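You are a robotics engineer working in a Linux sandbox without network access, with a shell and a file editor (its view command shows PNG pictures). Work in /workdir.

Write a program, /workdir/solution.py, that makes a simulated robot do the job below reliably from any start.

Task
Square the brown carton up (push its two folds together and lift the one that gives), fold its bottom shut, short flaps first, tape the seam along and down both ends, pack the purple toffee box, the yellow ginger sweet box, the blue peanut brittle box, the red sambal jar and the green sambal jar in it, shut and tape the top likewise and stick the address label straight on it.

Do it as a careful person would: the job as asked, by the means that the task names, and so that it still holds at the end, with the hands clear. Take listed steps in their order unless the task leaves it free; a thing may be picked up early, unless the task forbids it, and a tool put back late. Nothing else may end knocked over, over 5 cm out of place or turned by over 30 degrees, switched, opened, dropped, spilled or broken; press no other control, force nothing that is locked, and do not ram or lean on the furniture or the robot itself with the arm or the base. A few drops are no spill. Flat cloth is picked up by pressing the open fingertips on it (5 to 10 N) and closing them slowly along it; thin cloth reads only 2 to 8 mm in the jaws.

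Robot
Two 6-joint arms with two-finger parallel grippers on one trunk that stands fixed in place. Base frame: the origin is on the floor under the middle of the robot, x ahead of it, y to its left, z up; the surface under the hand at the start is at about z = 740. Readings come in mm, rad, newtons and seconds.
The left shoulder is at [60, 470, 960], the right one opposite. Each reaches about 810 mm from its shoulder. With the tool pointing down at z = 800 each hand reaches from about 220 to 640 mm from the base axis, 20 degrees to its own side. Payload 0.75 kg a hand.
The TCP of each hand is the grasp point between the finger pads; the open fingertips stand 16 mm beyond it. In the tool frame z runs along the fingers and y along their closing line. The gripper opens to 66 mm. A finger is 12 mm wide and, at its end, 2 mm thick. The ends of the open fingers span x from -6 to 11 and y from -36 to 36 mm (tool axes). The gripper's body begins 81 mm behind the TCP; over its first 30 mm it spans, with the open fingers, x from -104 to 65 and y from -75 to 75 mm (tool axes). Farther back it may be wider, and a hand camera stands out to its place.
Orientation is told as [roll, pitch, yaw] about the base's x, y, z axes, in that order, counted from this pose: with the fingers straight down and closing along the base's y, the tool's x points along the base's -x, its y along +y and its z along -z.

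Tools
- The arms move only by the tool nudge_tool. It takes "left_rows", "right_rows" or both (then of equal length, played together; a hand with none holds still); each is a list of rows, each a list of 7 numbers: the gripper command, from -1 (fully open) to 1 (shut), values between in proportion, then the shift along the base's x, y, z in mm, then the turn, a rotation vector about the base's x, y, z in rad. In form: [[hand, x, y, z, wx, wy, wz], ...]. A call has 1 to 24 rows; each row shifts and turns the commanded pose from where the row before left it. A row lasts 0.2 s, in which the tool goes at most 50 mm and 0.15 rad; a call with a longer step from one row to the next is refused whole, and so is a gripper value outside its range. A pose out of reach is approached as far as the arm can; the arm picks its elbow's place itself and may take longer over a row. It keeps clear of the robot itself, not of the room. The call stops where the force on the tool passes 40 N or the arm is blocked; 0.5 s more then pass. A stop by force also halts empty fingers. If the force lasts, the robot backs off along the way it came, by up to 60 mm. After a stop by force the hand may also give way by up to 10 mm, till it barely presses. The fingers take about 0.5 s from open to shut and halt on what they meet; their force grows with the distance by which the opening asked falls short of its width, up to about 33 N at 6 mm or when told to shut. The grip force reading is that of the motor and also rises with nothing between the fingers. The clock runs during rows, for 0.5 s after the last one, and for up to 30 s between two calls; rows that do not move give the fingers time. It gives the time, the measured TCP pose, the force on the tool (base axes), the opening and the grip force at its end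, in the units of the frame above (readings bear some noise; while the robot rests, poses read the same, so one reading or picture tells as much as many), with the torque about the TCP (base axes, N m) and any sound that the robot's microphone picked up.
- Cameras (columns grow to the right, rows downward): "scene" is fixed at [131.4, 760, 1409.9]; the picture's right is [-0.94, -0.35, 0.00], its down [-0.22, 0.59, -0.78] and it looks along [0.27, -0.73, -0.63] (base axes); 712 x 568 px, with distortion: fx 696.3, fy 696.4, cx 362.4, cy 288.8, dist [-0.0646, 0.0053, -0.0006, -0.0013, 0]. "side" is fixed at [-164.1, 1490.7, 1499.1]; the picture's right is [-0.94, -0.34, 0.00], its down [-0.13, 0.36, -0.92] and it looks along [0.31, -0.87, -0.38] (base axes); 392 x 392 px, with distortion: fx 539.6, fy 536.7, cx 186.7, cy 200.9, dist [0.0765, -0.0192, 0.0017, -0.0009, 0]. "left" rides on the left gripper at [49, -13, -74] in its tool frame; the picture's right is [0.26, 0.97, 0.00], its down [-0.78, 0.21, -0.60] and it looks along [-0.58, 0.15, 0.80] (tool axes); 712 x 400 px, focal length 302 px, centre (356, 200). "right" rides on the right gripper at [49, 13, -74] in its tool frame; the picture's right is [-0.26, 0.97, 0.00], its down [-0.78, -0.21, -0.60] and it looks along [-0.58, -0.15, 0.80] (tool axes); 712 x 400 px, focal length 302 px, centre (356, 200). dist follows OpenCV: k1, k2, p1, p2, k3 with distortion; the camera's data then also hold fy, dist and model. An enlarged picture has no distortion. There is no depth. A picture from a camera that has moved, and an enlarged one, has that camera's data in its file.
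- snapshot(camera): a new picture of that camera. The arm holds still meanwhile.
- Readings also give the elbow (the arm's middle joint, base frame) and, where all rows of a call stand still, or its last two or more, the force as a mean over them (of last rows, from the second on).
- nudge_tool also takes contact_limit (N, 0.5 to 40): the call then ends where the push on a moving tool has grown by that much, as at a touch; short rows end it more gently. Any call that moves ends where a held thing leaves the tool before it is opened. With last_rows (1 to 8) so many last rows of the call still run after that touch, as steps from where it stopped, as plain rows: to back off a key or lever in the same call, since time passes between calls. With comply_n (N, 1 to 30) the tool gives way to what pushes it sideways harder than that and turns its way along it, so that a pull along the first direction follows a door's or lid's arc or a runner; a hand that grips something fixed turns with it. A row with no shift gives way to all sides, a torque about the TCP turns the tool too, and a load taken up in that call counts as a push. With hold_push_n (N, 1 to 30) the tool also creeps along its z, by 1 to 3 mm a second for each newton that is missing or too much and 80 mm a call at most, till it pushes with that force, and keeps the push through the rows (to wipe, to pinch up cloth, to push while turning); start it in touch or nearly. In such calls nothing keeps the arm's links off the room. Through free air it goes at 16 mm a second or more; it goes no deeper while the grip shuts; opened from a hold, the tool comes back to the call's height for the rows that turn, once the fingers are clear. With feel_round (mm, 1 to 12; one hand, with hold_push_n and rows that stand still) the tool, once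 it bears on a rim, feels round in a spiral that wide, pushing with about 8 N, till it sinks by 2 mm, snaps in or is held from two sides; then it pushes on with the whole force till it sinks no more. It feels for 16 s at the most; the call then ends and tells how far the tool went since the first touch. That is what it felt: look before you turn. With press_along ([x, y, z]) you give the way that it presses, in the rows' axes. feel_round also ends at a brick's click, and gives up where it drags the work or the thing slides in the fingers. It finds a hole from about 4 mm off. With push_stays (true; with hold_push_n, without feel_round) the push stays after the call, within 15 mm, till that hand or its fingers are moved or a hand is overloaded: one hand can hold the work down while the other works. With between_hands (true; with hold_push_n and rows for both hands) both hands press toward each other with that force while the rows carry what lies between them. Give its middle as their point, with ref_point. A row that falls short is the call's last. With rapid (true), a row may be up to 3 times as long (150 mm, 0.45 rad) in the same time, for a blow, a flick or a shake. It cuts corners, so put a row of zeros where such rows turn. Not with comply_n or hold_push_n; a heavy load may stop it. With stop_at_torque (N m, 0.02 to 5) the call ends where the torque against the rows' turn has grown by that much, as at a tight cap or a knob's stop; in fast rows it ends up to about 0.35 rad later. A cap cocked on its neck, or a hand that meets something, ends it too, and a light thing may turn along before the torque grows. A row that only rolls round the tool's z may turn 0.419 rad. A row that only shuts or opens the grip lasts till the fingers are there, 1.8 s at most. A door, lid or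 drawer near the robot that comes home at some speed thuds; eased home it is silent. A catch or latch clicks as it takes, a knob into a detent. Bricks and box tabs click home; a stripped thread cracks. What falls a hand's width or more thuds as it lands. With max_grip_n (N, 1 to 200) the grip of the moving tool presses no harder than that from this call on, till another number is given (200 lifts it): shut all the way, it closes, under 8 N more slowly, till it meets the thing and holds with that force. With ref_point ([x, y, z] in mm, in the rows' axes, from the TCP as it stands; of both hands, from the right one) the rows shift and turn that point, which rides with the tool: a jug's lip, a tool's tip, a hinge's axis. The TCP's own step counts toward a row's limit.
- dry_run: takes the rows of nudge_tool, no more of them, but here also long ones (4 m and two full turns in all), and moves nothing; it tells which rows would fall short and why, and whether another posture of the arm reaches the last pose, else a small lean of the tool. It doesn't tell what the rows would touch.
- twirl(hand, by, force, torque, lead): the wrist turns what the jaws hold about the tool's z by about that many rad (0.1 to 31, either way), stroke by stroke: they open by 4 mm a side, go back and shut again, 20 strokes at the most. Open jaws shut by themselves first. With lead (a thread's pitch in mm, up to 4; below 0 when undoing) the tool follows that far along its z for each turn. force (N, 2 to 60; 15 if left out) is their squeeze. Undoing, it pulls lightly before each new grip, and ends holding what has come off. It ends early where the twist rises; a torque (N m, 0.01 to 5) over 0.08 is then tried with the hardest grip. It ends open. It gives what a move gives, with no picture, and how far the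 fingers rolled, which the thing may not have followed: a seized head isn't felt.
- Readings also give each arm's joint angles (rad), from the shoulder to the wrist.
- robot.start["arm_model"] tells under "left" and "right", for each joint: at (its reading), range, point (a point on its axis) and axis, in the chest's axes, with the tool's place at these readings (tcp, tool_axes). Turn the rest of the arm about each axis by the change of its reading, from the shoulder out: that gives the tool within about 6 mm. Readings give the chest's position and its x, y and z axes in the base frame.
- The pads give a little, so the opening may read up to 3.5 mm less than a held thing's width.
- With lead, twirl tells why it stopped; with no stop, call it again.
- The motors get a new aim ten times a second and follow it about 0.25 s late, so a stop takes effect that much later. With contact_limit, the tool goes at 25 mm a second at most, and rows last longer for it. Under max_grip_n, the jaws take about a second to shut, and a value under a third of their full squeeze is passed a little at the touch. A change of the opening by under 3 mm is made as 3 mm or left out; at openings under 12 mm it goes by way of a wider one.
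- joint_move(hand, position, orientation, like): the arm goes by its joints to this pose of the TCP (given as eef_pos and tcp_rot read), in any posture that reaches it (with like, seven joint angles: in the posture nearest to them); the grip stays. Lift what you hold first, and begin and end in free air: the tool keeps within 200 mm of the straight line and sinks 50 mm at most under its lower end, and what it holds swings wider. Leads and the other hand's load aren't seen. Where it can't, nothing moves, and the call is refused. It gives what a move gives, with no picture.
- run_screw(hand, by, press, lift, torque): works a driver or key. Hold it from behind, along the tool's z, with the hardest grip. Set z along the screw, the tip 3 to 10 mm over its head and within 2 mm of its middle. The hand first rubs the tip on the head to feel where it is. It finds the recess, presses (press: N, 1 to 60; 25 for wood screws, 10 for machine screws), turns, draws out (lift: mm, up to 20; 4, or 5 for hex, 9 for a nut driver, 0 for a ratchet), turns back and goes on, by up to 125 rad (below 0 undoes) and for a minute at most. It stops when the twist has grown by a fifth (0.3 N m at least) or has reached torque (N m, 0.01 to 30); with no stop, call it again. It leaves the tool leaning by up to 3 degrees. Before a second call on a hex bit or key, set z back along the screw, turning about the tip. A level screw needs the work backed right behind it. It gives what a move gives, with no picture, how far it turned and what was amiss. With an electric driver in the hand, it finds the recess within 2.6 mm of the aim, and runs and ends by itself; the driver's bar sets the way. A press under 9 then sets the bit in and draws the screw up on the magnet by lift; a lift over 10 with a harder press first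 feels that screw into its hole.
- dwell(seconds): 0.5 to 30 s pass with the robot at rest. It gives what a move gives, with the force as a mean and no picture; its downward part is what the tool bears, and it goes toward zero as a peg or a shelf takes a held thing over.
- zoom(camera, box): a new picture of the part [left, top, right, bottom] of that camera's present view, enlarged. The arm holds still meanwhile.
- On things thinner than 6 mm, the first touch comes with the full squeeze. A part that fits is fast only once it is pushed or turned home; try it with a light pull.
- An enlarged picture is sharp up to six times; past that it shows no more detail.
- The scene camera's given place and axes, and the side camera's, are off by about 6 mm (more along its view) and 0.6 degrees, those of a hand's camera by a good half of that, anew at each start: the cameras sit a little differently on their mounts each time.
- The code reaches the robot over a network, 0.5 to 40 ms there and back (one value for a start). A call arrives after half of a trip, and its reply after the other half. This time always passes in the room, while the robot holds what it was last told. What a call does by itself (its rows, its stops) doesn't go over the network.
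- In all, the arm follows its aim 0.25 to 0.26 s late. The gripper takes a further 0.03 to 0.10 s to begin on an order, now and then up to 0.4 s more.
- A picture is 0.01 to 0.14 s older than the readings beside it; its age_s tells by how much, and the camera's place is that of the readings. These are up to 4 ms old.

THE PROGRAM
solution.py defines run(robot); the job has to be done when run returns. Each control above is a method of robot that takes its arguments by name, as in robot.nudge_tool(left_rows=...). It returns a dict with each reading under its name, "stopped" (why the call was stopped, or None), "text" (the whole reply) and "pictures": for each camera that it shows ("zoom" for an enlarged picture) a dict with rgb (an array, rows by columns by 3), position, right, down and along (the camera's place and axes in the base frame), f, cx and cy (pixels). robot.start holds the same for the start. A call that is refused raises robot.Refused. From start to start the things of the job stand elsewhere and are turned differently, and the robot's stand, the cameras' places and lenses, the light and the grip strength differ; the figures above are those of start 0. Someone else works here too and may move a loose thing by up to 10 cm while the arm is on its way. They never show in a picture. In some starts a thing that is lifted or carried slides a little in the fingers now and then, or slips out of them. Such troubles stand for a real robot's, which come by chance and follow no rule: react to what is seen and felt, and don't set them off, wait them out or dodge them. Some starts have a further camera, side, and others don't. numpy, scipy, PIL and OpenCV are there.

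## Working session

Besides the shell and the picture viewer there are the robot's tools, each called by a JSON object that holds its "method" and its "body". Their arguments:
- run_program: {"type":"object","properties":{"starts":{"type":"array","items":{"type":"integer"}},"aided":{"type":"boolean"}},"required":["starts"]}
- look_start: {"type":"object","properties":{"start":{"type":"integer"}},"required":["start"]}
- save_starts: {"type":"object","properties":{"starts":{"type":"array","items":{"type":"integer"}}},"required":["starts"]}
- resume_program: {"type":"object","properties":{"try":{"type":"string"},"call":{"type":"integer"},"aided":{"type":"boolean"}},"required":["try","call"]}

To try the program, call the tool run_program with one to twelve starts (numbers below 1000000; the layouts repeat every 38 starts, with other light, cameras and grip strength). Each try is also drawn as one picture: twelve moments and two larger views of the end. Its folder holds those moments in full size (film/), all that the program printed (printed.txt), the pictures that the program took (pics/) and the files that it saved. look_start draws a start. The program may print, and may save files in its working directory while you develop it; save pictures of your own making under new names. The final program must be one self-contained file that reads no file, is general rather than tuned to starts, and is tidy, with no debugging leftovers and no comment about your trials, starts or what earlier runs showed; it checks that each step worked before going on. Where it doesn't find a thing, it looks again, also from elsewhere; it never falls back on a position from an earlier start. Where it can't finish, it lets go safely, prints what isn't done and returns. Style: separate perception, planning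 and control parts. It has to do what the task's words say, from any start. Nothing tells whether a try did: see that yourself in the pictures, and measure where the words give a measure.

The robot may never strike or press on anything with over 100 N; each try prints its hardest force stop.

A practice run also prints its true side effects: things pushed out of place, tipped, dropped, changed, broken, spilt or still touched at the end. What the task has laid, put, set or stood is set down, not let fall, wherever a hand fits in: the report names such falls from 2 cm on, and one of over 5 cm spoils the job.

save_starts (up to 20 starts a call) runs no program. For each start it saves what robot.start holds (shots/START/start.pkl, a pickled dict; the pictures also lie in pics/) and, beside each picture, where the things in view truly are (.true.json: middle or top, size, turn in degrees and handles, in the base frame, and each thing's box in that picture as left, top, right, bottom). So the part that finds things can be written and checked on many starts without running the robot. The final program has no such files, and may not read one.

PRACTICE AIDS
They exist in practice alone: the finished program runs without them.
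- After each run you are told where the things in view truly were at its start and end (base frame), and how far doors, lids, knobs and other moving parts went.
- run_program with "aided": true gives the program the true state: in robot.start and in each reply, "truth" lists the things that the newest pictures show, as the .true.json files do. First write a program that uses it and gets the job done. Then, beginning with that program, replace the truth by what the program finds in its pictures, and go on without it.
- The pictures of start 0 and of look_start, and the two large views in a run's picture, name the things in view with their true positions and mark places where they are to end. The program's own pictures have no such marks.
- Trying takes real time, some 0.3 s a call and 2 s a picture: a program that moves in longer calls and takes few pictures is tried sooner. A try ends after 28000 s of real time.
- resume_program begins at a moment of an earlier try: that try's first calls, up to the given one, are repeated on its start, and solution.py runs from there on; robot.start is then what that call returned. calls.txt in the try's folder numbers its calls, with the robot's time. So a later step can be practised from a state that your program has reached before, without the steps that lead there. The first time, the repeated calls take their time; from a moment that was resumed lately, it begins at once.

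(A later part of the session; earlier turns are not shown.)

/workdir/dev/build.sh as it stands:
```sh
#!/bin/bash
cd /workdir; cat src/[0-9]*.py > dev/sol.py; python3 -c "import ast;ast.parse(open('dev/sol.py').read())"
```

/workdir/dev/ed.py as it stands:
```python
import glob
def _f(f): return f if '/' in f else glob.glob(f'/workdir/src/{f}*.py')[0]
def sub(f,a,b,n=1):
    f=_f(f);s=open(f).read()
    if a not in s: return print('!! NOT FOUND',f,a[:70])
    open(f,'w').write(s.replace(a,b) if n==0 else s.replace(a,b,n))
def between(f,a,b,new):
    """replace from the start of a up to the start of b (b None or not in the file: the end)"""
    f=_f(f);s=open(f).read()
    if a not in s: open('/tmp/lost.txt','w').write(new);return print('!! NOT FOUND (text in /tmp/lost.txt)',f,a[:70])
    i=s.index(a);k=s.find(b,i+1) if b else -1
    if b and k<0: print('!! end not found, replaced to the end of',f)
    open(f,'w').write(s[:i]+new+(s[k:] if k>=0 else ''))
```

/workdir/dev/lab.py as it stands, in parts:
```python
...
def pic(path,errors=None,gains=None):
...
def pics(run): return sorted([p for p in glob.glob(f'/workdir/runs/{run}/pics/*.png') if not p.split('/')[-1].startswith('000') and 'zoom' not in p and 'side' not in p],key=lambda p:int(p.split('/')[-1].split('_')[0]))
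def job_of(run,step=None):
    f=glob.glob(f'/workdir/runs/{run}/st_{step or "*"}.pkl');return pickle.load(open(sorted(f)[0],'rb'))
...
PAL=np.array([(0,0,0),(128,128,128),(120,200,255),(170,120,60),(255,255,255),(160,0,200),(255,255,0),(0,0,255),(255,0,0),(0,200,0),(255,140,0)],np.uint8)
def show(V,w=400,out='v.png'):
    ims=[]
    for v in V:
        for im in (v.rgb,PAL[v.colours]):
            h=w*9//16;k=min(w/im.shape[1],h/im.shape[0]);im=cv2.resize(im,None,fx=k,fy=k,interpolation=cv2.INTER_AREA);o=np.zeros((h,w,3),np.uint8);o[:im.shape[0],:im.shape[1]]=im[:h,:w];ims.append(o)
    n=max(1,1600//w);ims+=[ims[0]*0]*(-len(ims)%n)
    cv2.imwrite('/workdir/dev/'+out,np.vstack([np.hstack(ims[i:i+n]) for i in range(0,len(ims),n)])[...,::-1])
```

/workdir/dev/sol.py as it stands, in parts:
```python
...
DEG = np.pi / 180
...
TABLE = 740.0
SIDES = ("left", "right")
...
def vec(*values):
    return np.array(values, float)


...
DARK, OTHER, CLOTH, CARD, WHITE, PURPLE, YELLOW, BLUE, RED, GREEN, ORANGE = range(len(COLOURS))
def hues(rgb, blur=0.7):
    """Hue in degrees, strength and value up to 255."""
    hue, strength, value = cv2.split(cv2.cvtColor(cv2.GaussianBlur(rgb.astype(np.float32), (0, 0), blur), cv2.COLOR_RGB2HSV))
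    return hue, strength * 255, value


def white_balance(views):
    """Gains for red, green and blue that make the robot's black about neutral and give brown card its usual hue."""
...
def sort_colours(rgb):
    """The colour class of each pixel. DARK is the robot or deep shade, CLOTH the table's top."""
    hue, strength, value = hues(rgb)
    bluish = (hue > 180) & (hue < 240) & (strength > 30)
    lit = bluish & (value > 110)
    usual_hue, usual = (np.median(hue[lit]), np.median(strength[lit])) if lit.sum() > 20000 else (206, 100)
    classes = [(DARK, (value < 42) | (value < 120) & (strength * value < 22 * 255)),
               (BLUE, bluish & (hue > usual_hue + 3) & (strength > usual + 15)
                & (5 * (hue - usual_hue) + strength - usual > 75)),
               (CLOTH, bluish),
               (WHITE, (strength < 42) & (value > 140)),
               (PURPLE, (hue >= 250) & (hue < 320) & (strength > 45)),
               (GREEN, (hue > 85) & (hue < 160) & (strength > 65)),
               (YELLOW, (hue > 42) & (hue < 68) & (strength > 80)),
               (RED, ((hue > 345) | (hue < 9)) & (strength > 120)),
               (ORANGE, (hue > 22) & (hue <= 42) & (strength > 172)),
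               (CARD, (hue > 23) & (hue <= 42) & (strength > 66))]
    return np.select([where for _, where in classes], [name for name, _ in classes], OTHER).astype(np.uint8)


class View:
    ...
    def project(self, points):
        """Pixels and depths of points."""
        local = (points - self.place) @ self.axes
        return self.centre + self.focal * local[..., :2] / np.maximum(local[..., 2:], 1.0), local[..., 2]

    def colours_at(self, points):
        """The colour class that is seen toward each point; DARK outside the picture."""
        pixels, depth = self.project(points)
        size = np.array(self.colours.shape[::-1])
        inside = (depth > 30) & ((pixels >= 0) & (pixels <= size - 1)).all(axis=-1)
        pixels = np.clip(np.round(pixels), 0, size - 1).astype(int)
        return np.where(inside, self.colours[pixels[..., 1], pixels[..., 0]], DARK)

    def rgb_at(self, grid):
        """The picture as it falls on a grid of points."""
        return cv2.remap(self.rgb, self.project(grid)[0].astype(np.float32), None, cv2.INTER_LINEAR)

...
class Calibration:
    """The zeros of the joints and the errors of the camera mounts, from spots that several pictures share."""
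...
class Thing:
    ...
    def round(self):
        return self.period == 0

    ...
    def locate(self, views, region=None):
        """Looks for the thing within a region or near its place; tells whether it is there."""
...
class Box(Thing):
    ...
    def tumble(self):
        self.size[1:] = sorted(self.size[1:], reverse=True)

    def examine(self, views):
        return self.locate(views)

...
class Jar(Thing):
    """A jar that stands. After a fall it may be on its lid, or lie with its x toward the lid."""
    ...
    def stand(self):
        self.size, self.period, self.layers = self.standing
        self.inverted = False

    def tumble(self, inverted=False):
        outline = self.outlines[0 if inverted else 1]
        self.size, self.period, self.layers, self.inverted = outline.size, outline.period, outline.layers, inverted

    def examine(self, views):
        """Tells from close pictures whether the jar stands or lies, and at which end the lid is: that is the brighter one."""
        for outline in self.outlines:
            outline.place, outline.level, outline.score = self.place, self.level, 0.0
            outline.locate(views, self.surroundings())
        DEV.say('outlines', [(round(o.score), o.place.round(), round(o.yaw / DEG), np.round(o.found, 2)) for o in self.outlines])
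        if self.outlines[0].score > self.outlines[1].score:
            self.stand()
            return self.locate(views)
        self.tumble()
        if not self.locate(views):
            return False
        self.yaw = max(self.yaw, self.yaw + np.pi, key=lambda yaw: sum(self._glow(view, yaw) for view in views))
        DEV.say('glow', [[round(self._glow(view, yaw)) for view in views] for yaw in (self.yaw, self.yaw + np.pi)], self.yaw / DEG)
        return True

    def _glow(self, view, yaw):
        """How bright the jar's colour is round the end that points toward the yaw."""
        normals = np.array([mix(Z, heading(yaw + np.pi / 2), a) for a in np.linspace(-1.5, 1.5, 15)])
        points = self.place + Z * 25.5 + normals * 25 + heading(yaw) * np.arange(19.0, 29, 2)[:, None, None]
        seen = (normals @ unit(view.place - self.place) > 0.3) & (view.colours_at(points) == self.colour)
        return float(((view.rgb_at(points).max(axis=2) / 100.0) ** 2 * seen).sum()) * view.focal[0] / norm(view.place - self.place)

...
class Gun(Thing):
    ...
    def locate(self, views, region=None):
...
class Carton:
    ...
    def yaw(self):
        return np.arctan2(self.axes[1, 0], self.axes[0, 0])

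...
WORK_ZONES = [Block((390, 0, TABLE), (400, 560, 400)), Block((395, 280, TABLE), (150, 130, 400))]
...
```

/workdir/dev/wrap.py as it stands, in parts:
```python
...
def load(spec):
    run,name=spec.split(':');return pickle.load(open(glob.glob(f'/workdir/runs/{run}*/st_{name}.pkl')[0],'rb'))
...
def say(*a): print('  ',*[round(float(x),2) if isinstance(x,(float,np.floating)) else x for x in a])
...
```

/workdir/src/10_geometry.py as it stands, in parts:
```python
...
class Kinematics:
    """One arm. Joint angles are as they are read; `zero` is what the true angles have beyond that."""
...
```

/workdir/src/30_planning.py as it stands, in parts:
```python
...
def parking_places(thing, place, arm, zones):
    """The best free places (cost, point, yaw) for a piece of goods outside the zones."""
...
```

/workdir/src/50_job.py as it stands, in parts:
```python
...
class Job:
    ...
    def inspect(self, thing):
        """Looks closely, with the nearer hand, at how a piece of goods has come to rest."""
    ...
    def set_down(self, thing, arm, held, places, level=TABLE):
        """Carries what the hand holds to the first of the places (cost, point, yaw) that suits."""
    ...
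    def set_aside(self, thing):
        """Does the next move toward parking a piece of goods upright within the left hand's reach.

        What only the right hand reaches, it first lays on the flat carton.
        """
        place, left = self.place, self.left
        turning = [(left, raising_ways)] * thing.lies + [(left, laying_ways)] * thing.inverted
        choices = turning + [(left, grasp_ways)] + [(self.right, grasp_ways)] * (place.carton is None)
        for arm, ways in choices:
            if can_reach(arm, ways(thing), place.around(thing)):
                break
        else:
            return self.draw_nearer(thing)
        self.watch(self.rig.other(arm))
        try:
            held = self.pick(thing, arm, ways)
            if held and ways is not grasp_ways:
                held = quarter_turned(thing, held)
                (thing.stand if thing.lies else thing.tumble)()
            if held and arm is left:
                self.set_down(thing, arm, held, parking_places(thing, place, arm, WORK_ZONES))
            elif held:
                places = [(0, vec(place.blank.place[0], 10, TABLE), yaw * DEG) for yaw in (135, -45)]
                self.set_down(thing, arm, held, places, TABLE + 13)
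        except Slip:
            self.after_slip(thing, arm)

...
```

{"method": "resume_program", "body": {"try": "125_start66", "call": 407, "aided": true}}

```text
start 66: the program ran to its end; ended at 657 s after 84 calls; force stops 0; side effects: none; picture: runs/131_start66/film.png
truly, at the start (base frame, mm): brown carton middle [413.0, -22.0, 742.0], turned -115.0 degrees; purple toffee box middle [336.0, 275.0, 756.0], turned 43.0 degrees; brown carton inside top [373.0, -3.0, 828.0], turned -115.0 degrees; yellow ginger sweet box middle [448.0, 199.0, 755.0], turned 101.0 degrees; blue peanut brittle box middle [550.0, 191.0, 757.0], turned 31.0 degrees; red sambal jar middle [248.0, 124.0, 770.0], turned 65.0 degrees; green sambal jar middle [537.0, 334.0, 770.0], turned -101.0 degrees; address label middle [673.0, -350.0, 815.0], turned -116.0 degrees; brown carton front bottom flap middle [328.0, 17.0, 742.0], turned to 0.0 degrees (shut 90.0, open 0.0); brown carton left bottom flap middle [346.0, 47.0, 749.0], turned to 0.0 degrees (shut 90.0, open 0.0); brown carton left wall middle [428.0, 10.0, 749.0], turned to 2.0 degrees (shut 90.0, open 0.0); brown carton back bottom flap middle [257.0, -137.0, 752.0], turned to 0.0 degrees (shut 90.0, open 0.0); brown carton back wall middle [343.0, -176.0, 752.0], turned to 178.0 degrees (shut 90.0, open 0.0); brown carton right bottom flap middle [246.0, -171.0, 745.0], turned to -0.0 degrees (shut 90.0, open 0.0); brown carton front top flap middle [498.0, -61.0, 742.0], turned to 0.0 degrees (shut 90.0, open 0.0); brown carton left top flap middle [510.0, -27.0, 749.0], turned to 0.0 degrees (shut 90.0, open 0.0)
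truly, at the end (base frame, mm): brown carton middle [363.0, -14.0, 792.0], turned -180.0 degrees; purple toffee box middle [273.0, 358.0, 756.0], turned 90.0 degrees; brown carton inside top [363.0, 72.0, 748.0], turned -180.0 degrees; yellow ginger sweet box middle [423.0, 401.0, 755.0], turned -179.0 degrees; blue peanut brittle box middle [529.0, 476.0, 757.0], turned 91.0 degrees; red sambal jar middle [336.0, 493.0, 770.0], turned 29.0 degrees; green sambal jar middle [528.0, 339.0, 770.0], turned -166.0 degrees; address label middle [673.0, -350.0, 815.0], turned -116.0 degrees; brown carton back top flap middle [357.0, 160.0, 886.0], turned to -0.4 degrees (shut 90.0, open 0.0); brown carton back wall middle [357.0, 159.0, 792.0], turned to 92.3 degrees (shut 90.0, open 0.0); brown carton left top flap middle [482.0, 73.0, 882.0], turned to -0.0 degrees (shut 90.0, open 0.0); brown carton left wall middle [482.0, 73.0, 792.0], turned to 87.7 degrees (shut 90.0, open 0.0); brown carton back bottom flap middle [357.0, 116.0, 742.0], turned to 90.2 degrees (shut 90.0, open 0.0); brown carton left bottom flap middle [439.0, 71.0, 746.0], turned to 90.0 degrees (shut 90.0, open 0.0); red tape gun middle [450.0, -504.0, 769.0], turned -2.0 degrees; brown carton front bottom flap middle [363.0, 29.0, 742.0], turned to 90.2 degrees (shut 90.0, open 0.0)
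truly, parts that move: brown carton front bottom flap turns from 90 (shut) to 0 (open) degrees: 0 at the start, -1.8 to 90.3 on the way, 90.2 at the end; brown carton left bottom flap turns from 90 (shut) to 0 (open) degrees: 0 at the start, 0 to 150.4 on the way, 90 at the end; brown carton left wall turns from 90 (shut) to 0 (open) degrees: 2 at the start, 2 to 135 on the way, 87.7 at the end; brown carton back bottom flap turns from 90 (shut) to 0 (open) degrees: 0 at the start, -2.2 to 90.3 on the way, 90.2 at the end; brown carton back wall turns from 90 (shut) to 0 (open) degrees: 178 at the start, 45 to 178 on the way, 92.3 at the end; brown carton right bottom flap turns from 90 (shut) to 0 (open) degrees: -0 at the start, -0 to 147.5 on the way, 90 at the end; brown carton front top flap turns from 90 (shut) to 0 (open) degrees: 0 at the start, 0 to 5.7 on the way, 0.8 at the end; brown carton left top flap turns from 90 (shut) to 0 (open) degrees: 0 at the start, 0 to 0 on the way, -0 at the end
```

```bash
cd /workdir && cat runs/131_start66/log.txt | cut -c1-200; ls runs/131_start66/pics/*left.png | xargs -n1 basename | tr '\n' ' '
```

```text
up red sambal jar [295. 475. 740.] 90 [289.0, 477.0, 770.0] 132.0 0 411  rip rip rip rip rip rip rip rip rip, rip rip rip rip rip snap
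(False, True) red sambal jar [293.8 474.8 740. ] 0 [289.0, 477.0, 770.0] 132.0 0 419 
(True, False) red sambal jar [310. 490. 740.] 270 [312.0, 493.0, 765.0] -1.0 89 437 
(False, False) red sambal jar [340. 490. 740.] 90 [336.0, 493.0, 770.0] 29.0 180 453 
up green sambal jar [543.5 333.6 740. ] 0 [537.0, 334.0, 770.0] -101.0 0 457 
(True, False) green sambal jar [535. 340. 740.] 90 [530.0, 338.0, 765.0] 179.0 89 475 
(False, False) green sambal jar [535. 340. 740.] 0 [528.0, 339.0, 770.0] -166.0 180 491 
== then 491
452_left.png 456_left.png 460_left.png 464_left.png 479_left.png 482_left.png 495_left.png 499_left.png 502_left.png 517_left.png 520_left.png 533_left.png 
```

```bash
cd /workdir/dev && cat > ta.py <<'EOF'
from lab import *
sol.DEV=sys.modules['wrap']
out=pickle.load(open('/workdir/runs/131_start66/views.pkl','rb'))
keys=[('red','up'),('red',1),('red',2),('green','up'),('green',0),('green',1)]
rows=[[],[]]
for k in keys:
    V,p=out[k];v=V[0];px,d=v.project(p+Z*40);x,y=px.astype(int)
    for r,im in zip(rows,(v.rgb,PAL[v.colours])):
        r.append(cv2.resize(cv2.copyMakeBorder(im,90,90,90,90,0)[y+20:y+160,x+20:x+160],(240,240),interpolation=cv2.INTER_CUBIC))
    g=np.stack(np.meshgrid(np.arange(-14,15,2.),np.arange(-14,15,2.),[60]),-1)[:,:,0]+p
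    h,s,val=hues(v.rgb_at(g));print(k,np.median(h).round(),np.median(s).round(),np.median(val).round(),np.bincount(v.colours_at(g).ravel(),minlength=11))
cv2.imwrite('v.png',np.vstack([np.hstack(r) for r in rows])[...,::-1])
EOF
python3 ta.py
```

```text
('red', 'up') 3.0 185.0 237.0 [  0   0   0   0   0   0   0   0 225   0   0]
('red', 1) 13.0 21.0 234.0 [  0  53   0   0 138   0   0   0  34   0   0]
('red', 2) 7.0 238.0 181.0 [  0   0   0   0   0   0   0   0 225   0   0]
('green', 'up') 123.0 139.0 153.0 [  0   0   0   0   0   0   0   0   0 225   0]
('green', 0) 76.0 23.0 224.0 [  0  81   0   0 139   0   0   0   0   5   0]
('green', 1) 79.0 177.0 117.0 [  0 225   0   0   0   0   0   0   0   0   0]
```

View /workdir/dev/v.png

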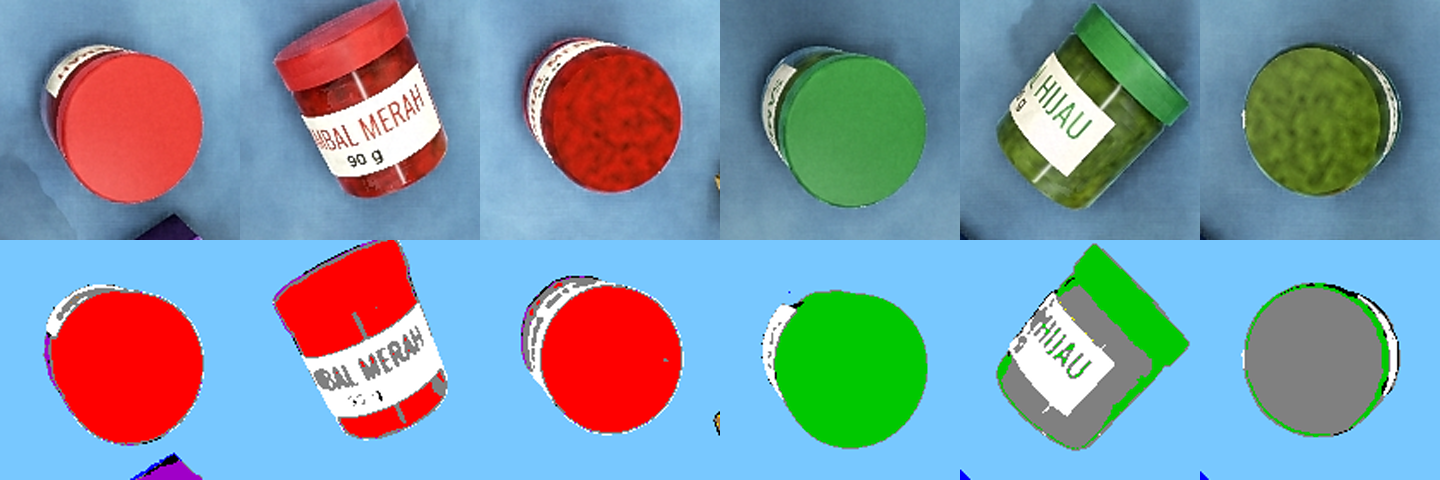

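```bash
cd /workdir/dev && cat > ta.py <<'EOF'
from lab import *
def mottle(rgb,cx,cy,r):
    k=r/25.;g=np.arange(-16,16.1,1.0)*k;mx,my=np.meshgrid(cx+g,cy+g)
    p=cv2.remap(rgb,mx.astype('f4'),my.astype('f4'),cv2.INTER_LINEAR).astype('f4');s=np.log(p.max(axis=2)+10)
    return np.median(np.abs(cv2.GaussianBlur(s,(0,0),1)-cv2.GaussianBlur(s,(0,0),3)))*1000
import random
for run in sorted(glob.glob('/workdir/runs/13[01]_*')+glob.glob('/workdir/runs/125_start[4-6]*')):
    o=[]
    for f in sorted(glob.glob(run+'/pics/*_left.png'))[13:]:
        rgb=cv2.imread(f)[...,::-1].copy();c=sort_colours(rgb);h,s,v=hues(rgb)
        for name,m in (('r',c==RED),('g',c==GREEN),('o',(h>55)&(h<86)&(s>50)&(v>60))):
            n,lab,st,cen=cv2.connectedComponentsWithStats(m.astype('u1'))
            for i in range(1,n):
                if st[i,4]>1500:
                    dt=cv2.distanceTransform((lab==i).astype('u1'),cv2.DIST_L2,5);r=dt.max();y,x=np.unravel_index(dt.argmax(),dt.shape)
                    if r>20 and np.pi*r*r>0.6*st[i,4]: o.append(f'{name}{mottle(rgb,x,y,r):.0f}')
    print(run[14:],' '.join(o))
EOF
time python3 ta.py
```

```text
125_start48 g4 g5 r7 r2 r2 g3 r10 r8 g3 g10 r9
125_start50 g4 r2 g7 r2 g9 r9 g4 g4 g9 r9
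125_start53 r3 g11 r2 g4 r3 g11 o8 r17 g4 r3 g6 r4 g3 r32 g5
125_start64 r2 g5 r19
125_start65 r5 g3 g40 r2 g3 g3 g3 g3 g3 g3 r2 g89 r7 r19 g3 g9 r9 g9
125_start66 g7 r26 r2 r2 r1 r8 g3 g7 r10 g12 g11
125_start68 r8 g6 r4 g4 g4 g5 g4 g4 g4 r2 g27 r7 g5 g9 r6 g8 g9
125_start69 r3 r2 r27 r1 r7 g3 g4 g8 r6 g9
130_start76 g4 r9 g45 g3 r5 g11 g7
130_start77 r3 r2 r2 r6 g4 g10 r47 r8 g9 g10
130_start78 r1 g10 r3 g2 r2 r12 g4 g5 r12
130_start79 r2 r1 g37 r1 g34 r8 g3 r7 r9 g13
130_start80 g3 r17 r3 r3 r9 g2 r7 g8
130_start81 r14 r3 r8 g5 g4 r11
130_start82 r20 g4 g5 r2 r6 g4 r18 g8 r7 r60 g9
130_start83 r12 r2 g4 g3 r3 r3 r13 g5 o10
130_start84 g4 g49 r2 g16 r2 r1 g7 r6 g2 g2 g2 g6 r7
130_start85 r1 r13 r1 g69 r12 g5 g12 r14 g14
130_start86 g3 g2 g2 r7 r1 r1 r1 r13 g3 g2 g11 r9 g13
130_start87 g4 r5 r3 r3 r18 g3 r6 g8 g8
131_start66 
real	0m22.937s
user	0m21.253s
sys	0m1.794s
```

```bash
cd /workdir/dev && cat > ta.py <<'EOF'
from lab import *
def mottle(rgb,cx,cy,r):
    k=r/25.;g=np.arange(-16,16.1,1.0)*k;mx,my=np.meshgrid(cx+g,cy+g)
    p=cv2.remap(cv2.GaussianBlur(rgb,(0,0),k*.5),mx.astype('f4'),my.astype('f4'),cv2.INTER_LINEAR).astype('f4');s=np.log(p.max(axis=2)+10)
    h,sat,v=hues(p)
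    return f'{np.median(np.abs(cv2.GaussianBlur(s,(0,0),1)-cv2.GaussianBlur(s,(0,0),3)))*1000:.0f}/{np.median(v):.0f}/{np.median(h):.0f}'
for run in sorted(glob.glob('/workdir/runs/13[01]_*')+glob.glob('/workdir/runs/125_start[4-6]*')):
    o=[]
    for f in sorted(glob.glob(run+'/pics/*_left.png'))[13*('131' not in run):]:
        rgb=cv2.imread(f)[...,::-1].copy();c=sort_colours(rgb);h,s,v=hues(rgb)
        for name,m in (('r',c==RED),('g',c==GREEN),('o',(h>55)&(h<86)&(s>50)&(v>60))):
            n,lab,st,cen=cv2.connectedComponentsWithStats(m.astype('u1'))
            for i in range(1,n):
                if st[i,4]>1500:
                    dt=cv2.distanceTransform((lab==i).astype('u1'),cv2.DIST_L2,5);r=dt.max();y,x=np.unravel_index(dt.argmax(),dt.shape)
                    if r>30 and np.pi*r*r>0.7*st[i,4]: o.append(f'{name}{mottle(rgb,x,y,r)}')
    print(run[14:],' '.join(o))
EOF
time python3 ta.py
```

```text
125_start48 g4/130/121 r7/182/1 r2/206/1 r2/194/1 g3/150/121
125_start50 g4/108/116 r1/189/4 r1/176/4 g8/115/117 g4/111/116
125_start53 r3/169/2 g11/67/114 r2/211/3 g4/130/115 r3/186/2 g11/77/115 g4/121/117 r3/202/3 g5/147/116 r4/210/3 g3/149/116 g5/132/116
125_start64 r2/175/1 r19/150/359
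125_start65 r4/237/2 g3/156/113 g40/80/106 r2/203/3 r2/231/3 g2/124/114
125_start66 r2/209/1 r1/218/2 r1/221/2 g3/156/123
125_start68 r8/177/3 g5/122/112 r4/210/3 r2/245/4 g27/139/104 g5/130/110
125_start69 r2/223/4 r1/254/4 g3/178/116
130_start76 g3/184/124 g45/89/118 g3/192/122
130_start77 r3/182/2 r2/211/3 r2/214/3 g4/136/115
130_start78 r1/200/2 r3/201/3 r1/202/2 g4/118/118
130_start79 r2/211/358 r1/217/1 g35/106/124 r1/220/1 g33/104/124 g3/156/123
130_start80 g3/131/125 r17/119/2 r3/194/2 r3/172/2 g2/130/123
130_start81 r13/0/0 r2/201/2 g4/127/122
130_start82 g4/105/116 r2/186/3 g4/117/115 r18/78/1
130_start83 r2/187/3 g4/143/120 g3/116/119 r3/158/3 r3/167/3 g4/106/117
130_start84 g3/137/115 g49/74/110 r1/190/2 g16/99/114 r2/207/3 r1/219/3 g7/122/112 g2/161/113 g2/154/114 g2/146/114
130_start85 r1/218/3 r1/225/3 g5/116/114
130_start86 g3/135/117 g2/166/116 g2/141/117 r7/144/3 r1/218/3 r1/205/3 r1/212/3 g2/137/116
130_start87 g4/162/116 r5/203/4 r3/223/5 r2/219/4 g3/171/117
131_start66 r1/237/2 r1/215/2 r1/223/3 r1/225/2 g2/153/123 g3/149/122 o27/118/80
real	0m22.581s
user	0m22.456s
sys	0m1.491s
```

```bash
cd /workdir/dev && cat > /tmp/e.py <<'EOF'
from ed import *
sub('20','(GREEN, (hue > 85) & (hue < 160) & (strength > 65)),','(GREEN, (hue >= 68) & (hue < 160) & (strength > 65)),')
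sub('22','''        """Tells from close pictures whether the jar stands or lies, and at which end the lid is: that is the brighter one."""''','''        """Tells from close pictures whether the jar stands or lies, and at which end the lid is."""''')
sub('22','''            self.stand()
            return self.locate(views)
''','''            self.place = self.outlines[0].place
            self.stand()
            if self._shows_base(views[0]):
                self.tumble(inverted=True)
            return self.locate(views)
''')
sub('22','''    def _glow(self, view, yaw):
        """How bright the jar's colour is round the end that points toward the yaw."""''','''    def _shows_base(self, view):
        """The lid is smooth. Through the base the sambal looks mottled and, if it is green, yellower than the lid."""
        top = np.stack(np.meshgrid(np.arange(-14, 15.0), np.arange(-14, 15.0), self.size[2]), -1)[:, :, 0] + self.place
        hue, _, value = hues(view.rgb_at(top), 1.2)
        mottle = np.median(np.abs(np.log((value + 10) / (cv2.GaussianBlur(value, (0, 0), 2.8) + 10))))
        DEV.say('base', np.median(hue), np.median(value), mottle * 1000)
        return np.median(value) > 80 and (mottle > 0.014 or 50 < np.median(hue) < 98)

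    def _glow(self, view, yaw):
        """How bright the jar's colour is round the end that points toward the yaw; it is brighter at the lid."""''')
sub('50','''            if held and arm is left:
                self.set_down(thing, arm, held, parking_places(thing, place, arm, WORK_ZONES))
''','''            if held and arm is left:
                self.set_down(thing, arm, held, parking_places(thing, place, arm, WORK_ZONES))
                if ways is not grasp_ways:
                    self.inspect(thing)
''')
EOF
PYTHONPATH=.:$PYTHONPATH python3 /tmp/e.py; bash build.sh; cat >> lab.py <<'EOF'
def calibrated(run):
    f=f'/tmp/cal_{run}.pkl'
    try: return pickle.load(open(f,'rb'))
    except FileNotFoundError: pass
    V=[pic(p) for p in pics(run)[:27]]
    gains={src:white_balance([v for v in V if v.source==src]) for src in ('scene',)+SIDES}
    for v in V: v.colours=sort_colours(v.rgb*gains[v.source])
    o=Calibration(V,{s:Kinematics(s) for s in SIDES}).errors,gains;pickle.dump(o,open(f,'wb'));return o
def num(run,*n):
    e,g=calibrated(run);return [pic(glob.glob(f'/workdir/runs/{run}/pics/{k:03d}_*.png')[0],e,g) for k in n]
EOF
cat > ta.py <<'EOF'
from lab import *
sol.DEV=sys.modules['wrap']
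out=pickle.load(open('/workdir/runs/131_start66/views.pkl','rb'));job=job_of('131_start66')[0]
table=(job.place.low,job.place.high)
for k,(V,p) in out.items():
    for v in V: v.colours=sort_colours(v.rgb*job.eyes.gains[v.source])
    j=Jar(k[0]+' jar');j.table=table;j.place=p+(25,-20,0);j.tumble();r=j.examine(V);print(k,r,j.lies,j.inverted,j.place-p,round(j.yaw/DEG))
V=num('130_start83',416,417);j=Jar('green jar');j.table=table;j.place=vec(260,380,TABLE);j.tumble();print(j.examine(V),j.lies,j.inverted,j.place)
EOF
python3 ta.py
```

```text
   outlines [(6005, array([295., 474., 740.]), 0, array([6124.,    1.])), (4586, array([297., 467., 740.]), 49, array([5632. ,    0.8]))]
   base 2.49 237.02 1.32
('red', 'up') True False False [-1.2  0.3  0. ] 0
   outlines [(6234, array([295., 474., 740.]), 0, array([6333.,    1.])), (4732, array([297., 468., 740.]), -60, array([5989. ,    0.8]))]
   base 2.56 222.45 1.2
('red', 0) True False False [0.5 0.6 0. ] 0
   outlines [(3459, array([313., 497., 740.]), 0, array([4063. ,    0.9])), (4973, array([317., 491., 740.]), 89, array([5039.,    1.]))]
   glow [[328, 0], [105, 0]] 89.37
('red', 1) True True False [7.5 1.5 0. ] 89
   outlines [(5601, array([341., 492., 740.]), 0, array([5692.,    1.])), (4161, array([344., 486., 740.]), -51, array([5462. ,    0.8]))]
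   base 6.91 181.48 24.11
('red', 2) True False True [0.8 2.2 0. ] 0
   outlines [(6276, array([543., 331., 740.]), 0, array([6406.,    1.])), (4733, array([543., 325., 740.]), -51, array([5993. ,    0.8]))]
   base 122.75 152.91 2.31
('green', 'up') True False False [-0.9 -0.8  0. ] 0
   outlines [(3868, array([533., 333., 740.]), 0, array([4434. ,    0.9])), (5694, array([537., 338., 740.]), -89, array([5803.,    1.]))]
   glow [[148, 0], [74, 11]] -89.47
('green', 0) True True False [ 1.7 -2.   0. ] -89
   outlines [(5821, array([534., 338., 740.]), 0, array([6086.,    1.])), (4169, array([537., 345., 740.]), -67, array([5769. ,    0.8]))]
   base 79.49 116.47 25.36
('green', 1) True False True [-1.2 -1.5  0. ] 0
   outlines [(965, array([204., 417., 740.]), 0, array([1004.,    1.])), (1029, array([201., 402., 740.]), -89, array([1042.,    1.]))]
   glow [[0, 0], [0, 0]] -89.1
True True False [201.  402.3 740. ]
```

```bash
cd /workdir/dev && cat > ta.py <<'EOF'
from lab import *
sol.DEV=sys.modules['wrap']
V=num('130_start83',416,417)
v=V[0]
for px,z in (((145,62),800),((356,160),770)):
    d=v.axes@np.r_[(np.array(px)-v.centre)/v.focal,1];print(v.place+d*(z-v.place[2])/d[2])
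for v in V:
    px,_=v.project(vec(201,402,765));print(px);v.rgb=v.rgb.copy();cv2.circle(v.rgb,tuple(px.astype(int)),14,(255,0,255),1)
show(V,780)
EOF
python3 ta.py
```

```text
[447.7 243.  800. ]
[296.6 266.  770. ]
[411.5 332.2]
[187.8 215.1]
```

View /workdir/dev/v.png

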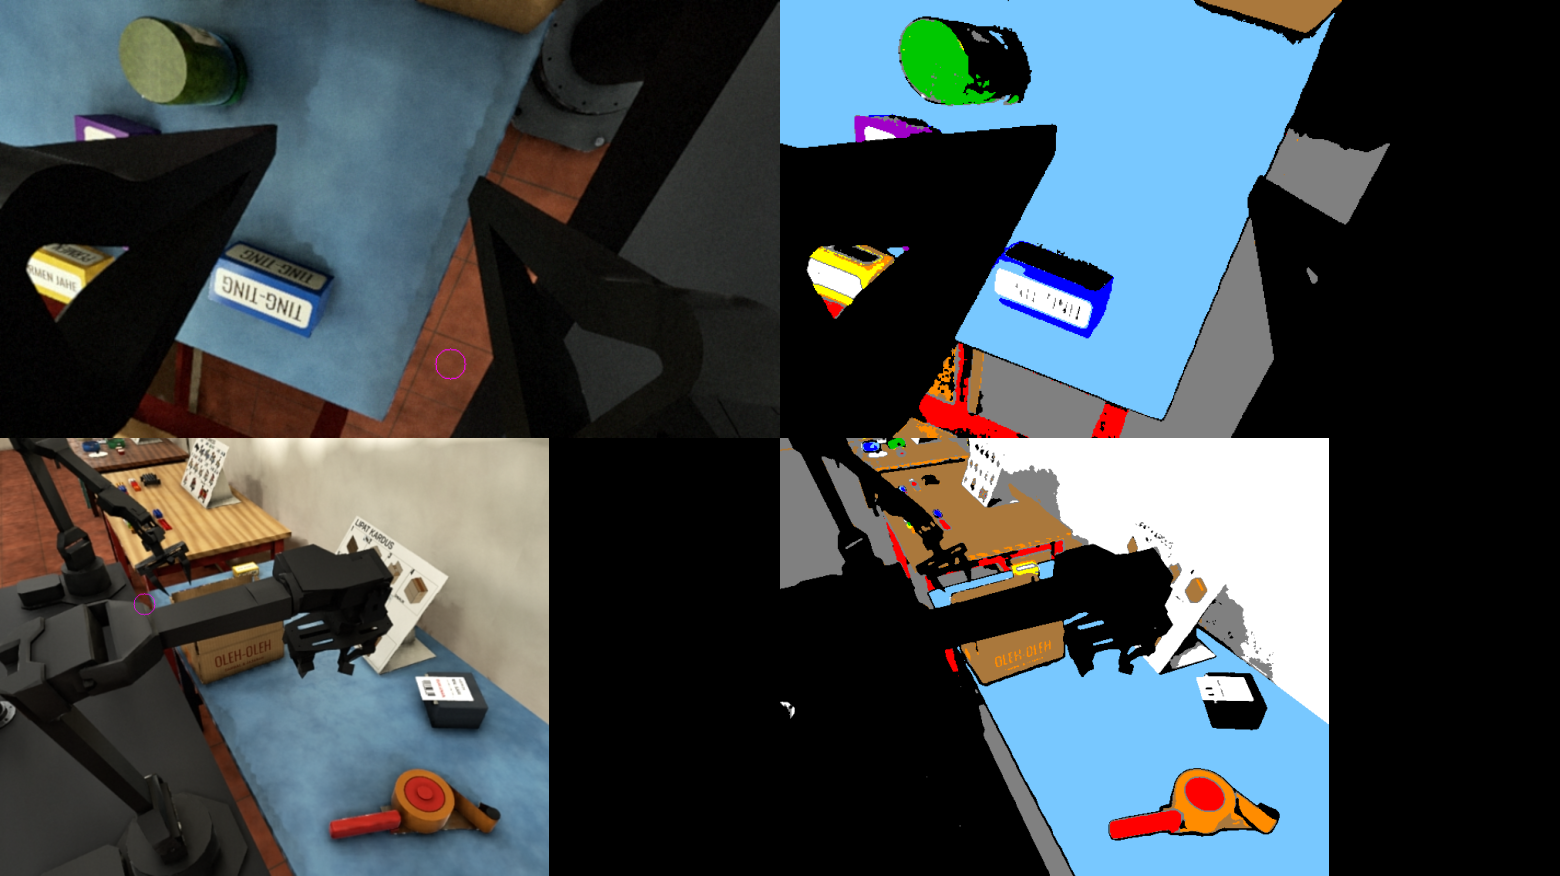

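```bash
cd /workdir; ls src dev; wc -l src/*; cat solution.py | head -20
```

```text
dev:
__pycache__
a.sh
ba.py
ba2.py
ba3.py
build.sh
c.sh
cand2.py
cat.py
crop.py
dry.py
ed.py
fallback1.py
final.py
fitf.py
fitk.py
gun.py
l.sh
lab.py
last.py
last.sh
lay.py
layouts.pkl
lib.py
m0.png
m1.png
m2.png
m3.png
m_056_start29.pkl
m_056_start3.pkl
mask.png
mksurvey.py
mkwatch.py
mkwatch2.py
mont.py
p_056_start29.pkl
p_056_start3.pkl
pv.py
r.sh
rect.py
s.sh
scan_flip.py
scan_place.py
scan_tape.py
sheet.py
sol.py
src_before_model
steps.py
survey.pkl
sv0.pkl
sv12.pkl
sv13.pkl
sv26.pkl
sv3.pkl
sv36.pkl
sv5.pkl
sv9.pkl
svall.pkl
t1.py
t10.py
t11.py
t12.py
t13.py
t14.py
t15.py
t16.py
t17.py
t18.py
t19.py
t2.py
t20.py
t3.py
t4.py
t5.py
t6.py
t7.py
t8.py
t9.py
ta.py
tab.py
truths.pkl
unused.py
v.png
v2.png
wrap.py

src:
10_geometry.py
20_perception.py
22_models.py
24_carton.py
30_planning.py
32_hands.py
40_control.py
44_taping.py
50_job.py
52_square.py
54_flaps.py
56_tape.py
58_move.py
60_pack.py
62_label.py
90_steps.py
   210 src/10_geometry.py
   199 src/20_perception.py
   370 src/22_models.py
   185 src/24_carton.py
   259 src/30_planning.py
   258 src/32_hands.py
   302 src/40_control.py
    92 src/44_taping.py
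   276 src/50_job.py
    93 src/52_square.py
   190 src/54_flaps.py
   166 src/56_tape.py
    94 src/58_move.py
    45 src/60_pack.py
    77 src/62_label.py
    63 src/90_steps.py
  2879 total
import sys,os;sys.path.insert(0,'/workdir/dev')
from wrap import *
def show(job,t,tag):
    V=job.look_down(job.left,t.place+Z*30);T=TRUTH[t.name];print(tag,t.name,t.place,round(t.yaw/DEG),T['centre'],T['yaw'],T['tilt'],job.rig.robot.n,news());return V
def flip(job):
    out={}
    for c in ('red','green'):
        t=job.place.piece[c];out[c,'up']=show(job,t,'up'),t.place
        t.inverted=True
        for k in range(4):
            job.set_aside(t);out[c,k]=show(job,t,(t.lies,t.inverted)),t.place
            if not t.lies and not t.inverted: break
        pickle.dump(out,open('views.pkl','wb'))
def run(robot):
    main(robot,resume='125_start66:turn_over',steps=[],then=flip)
```

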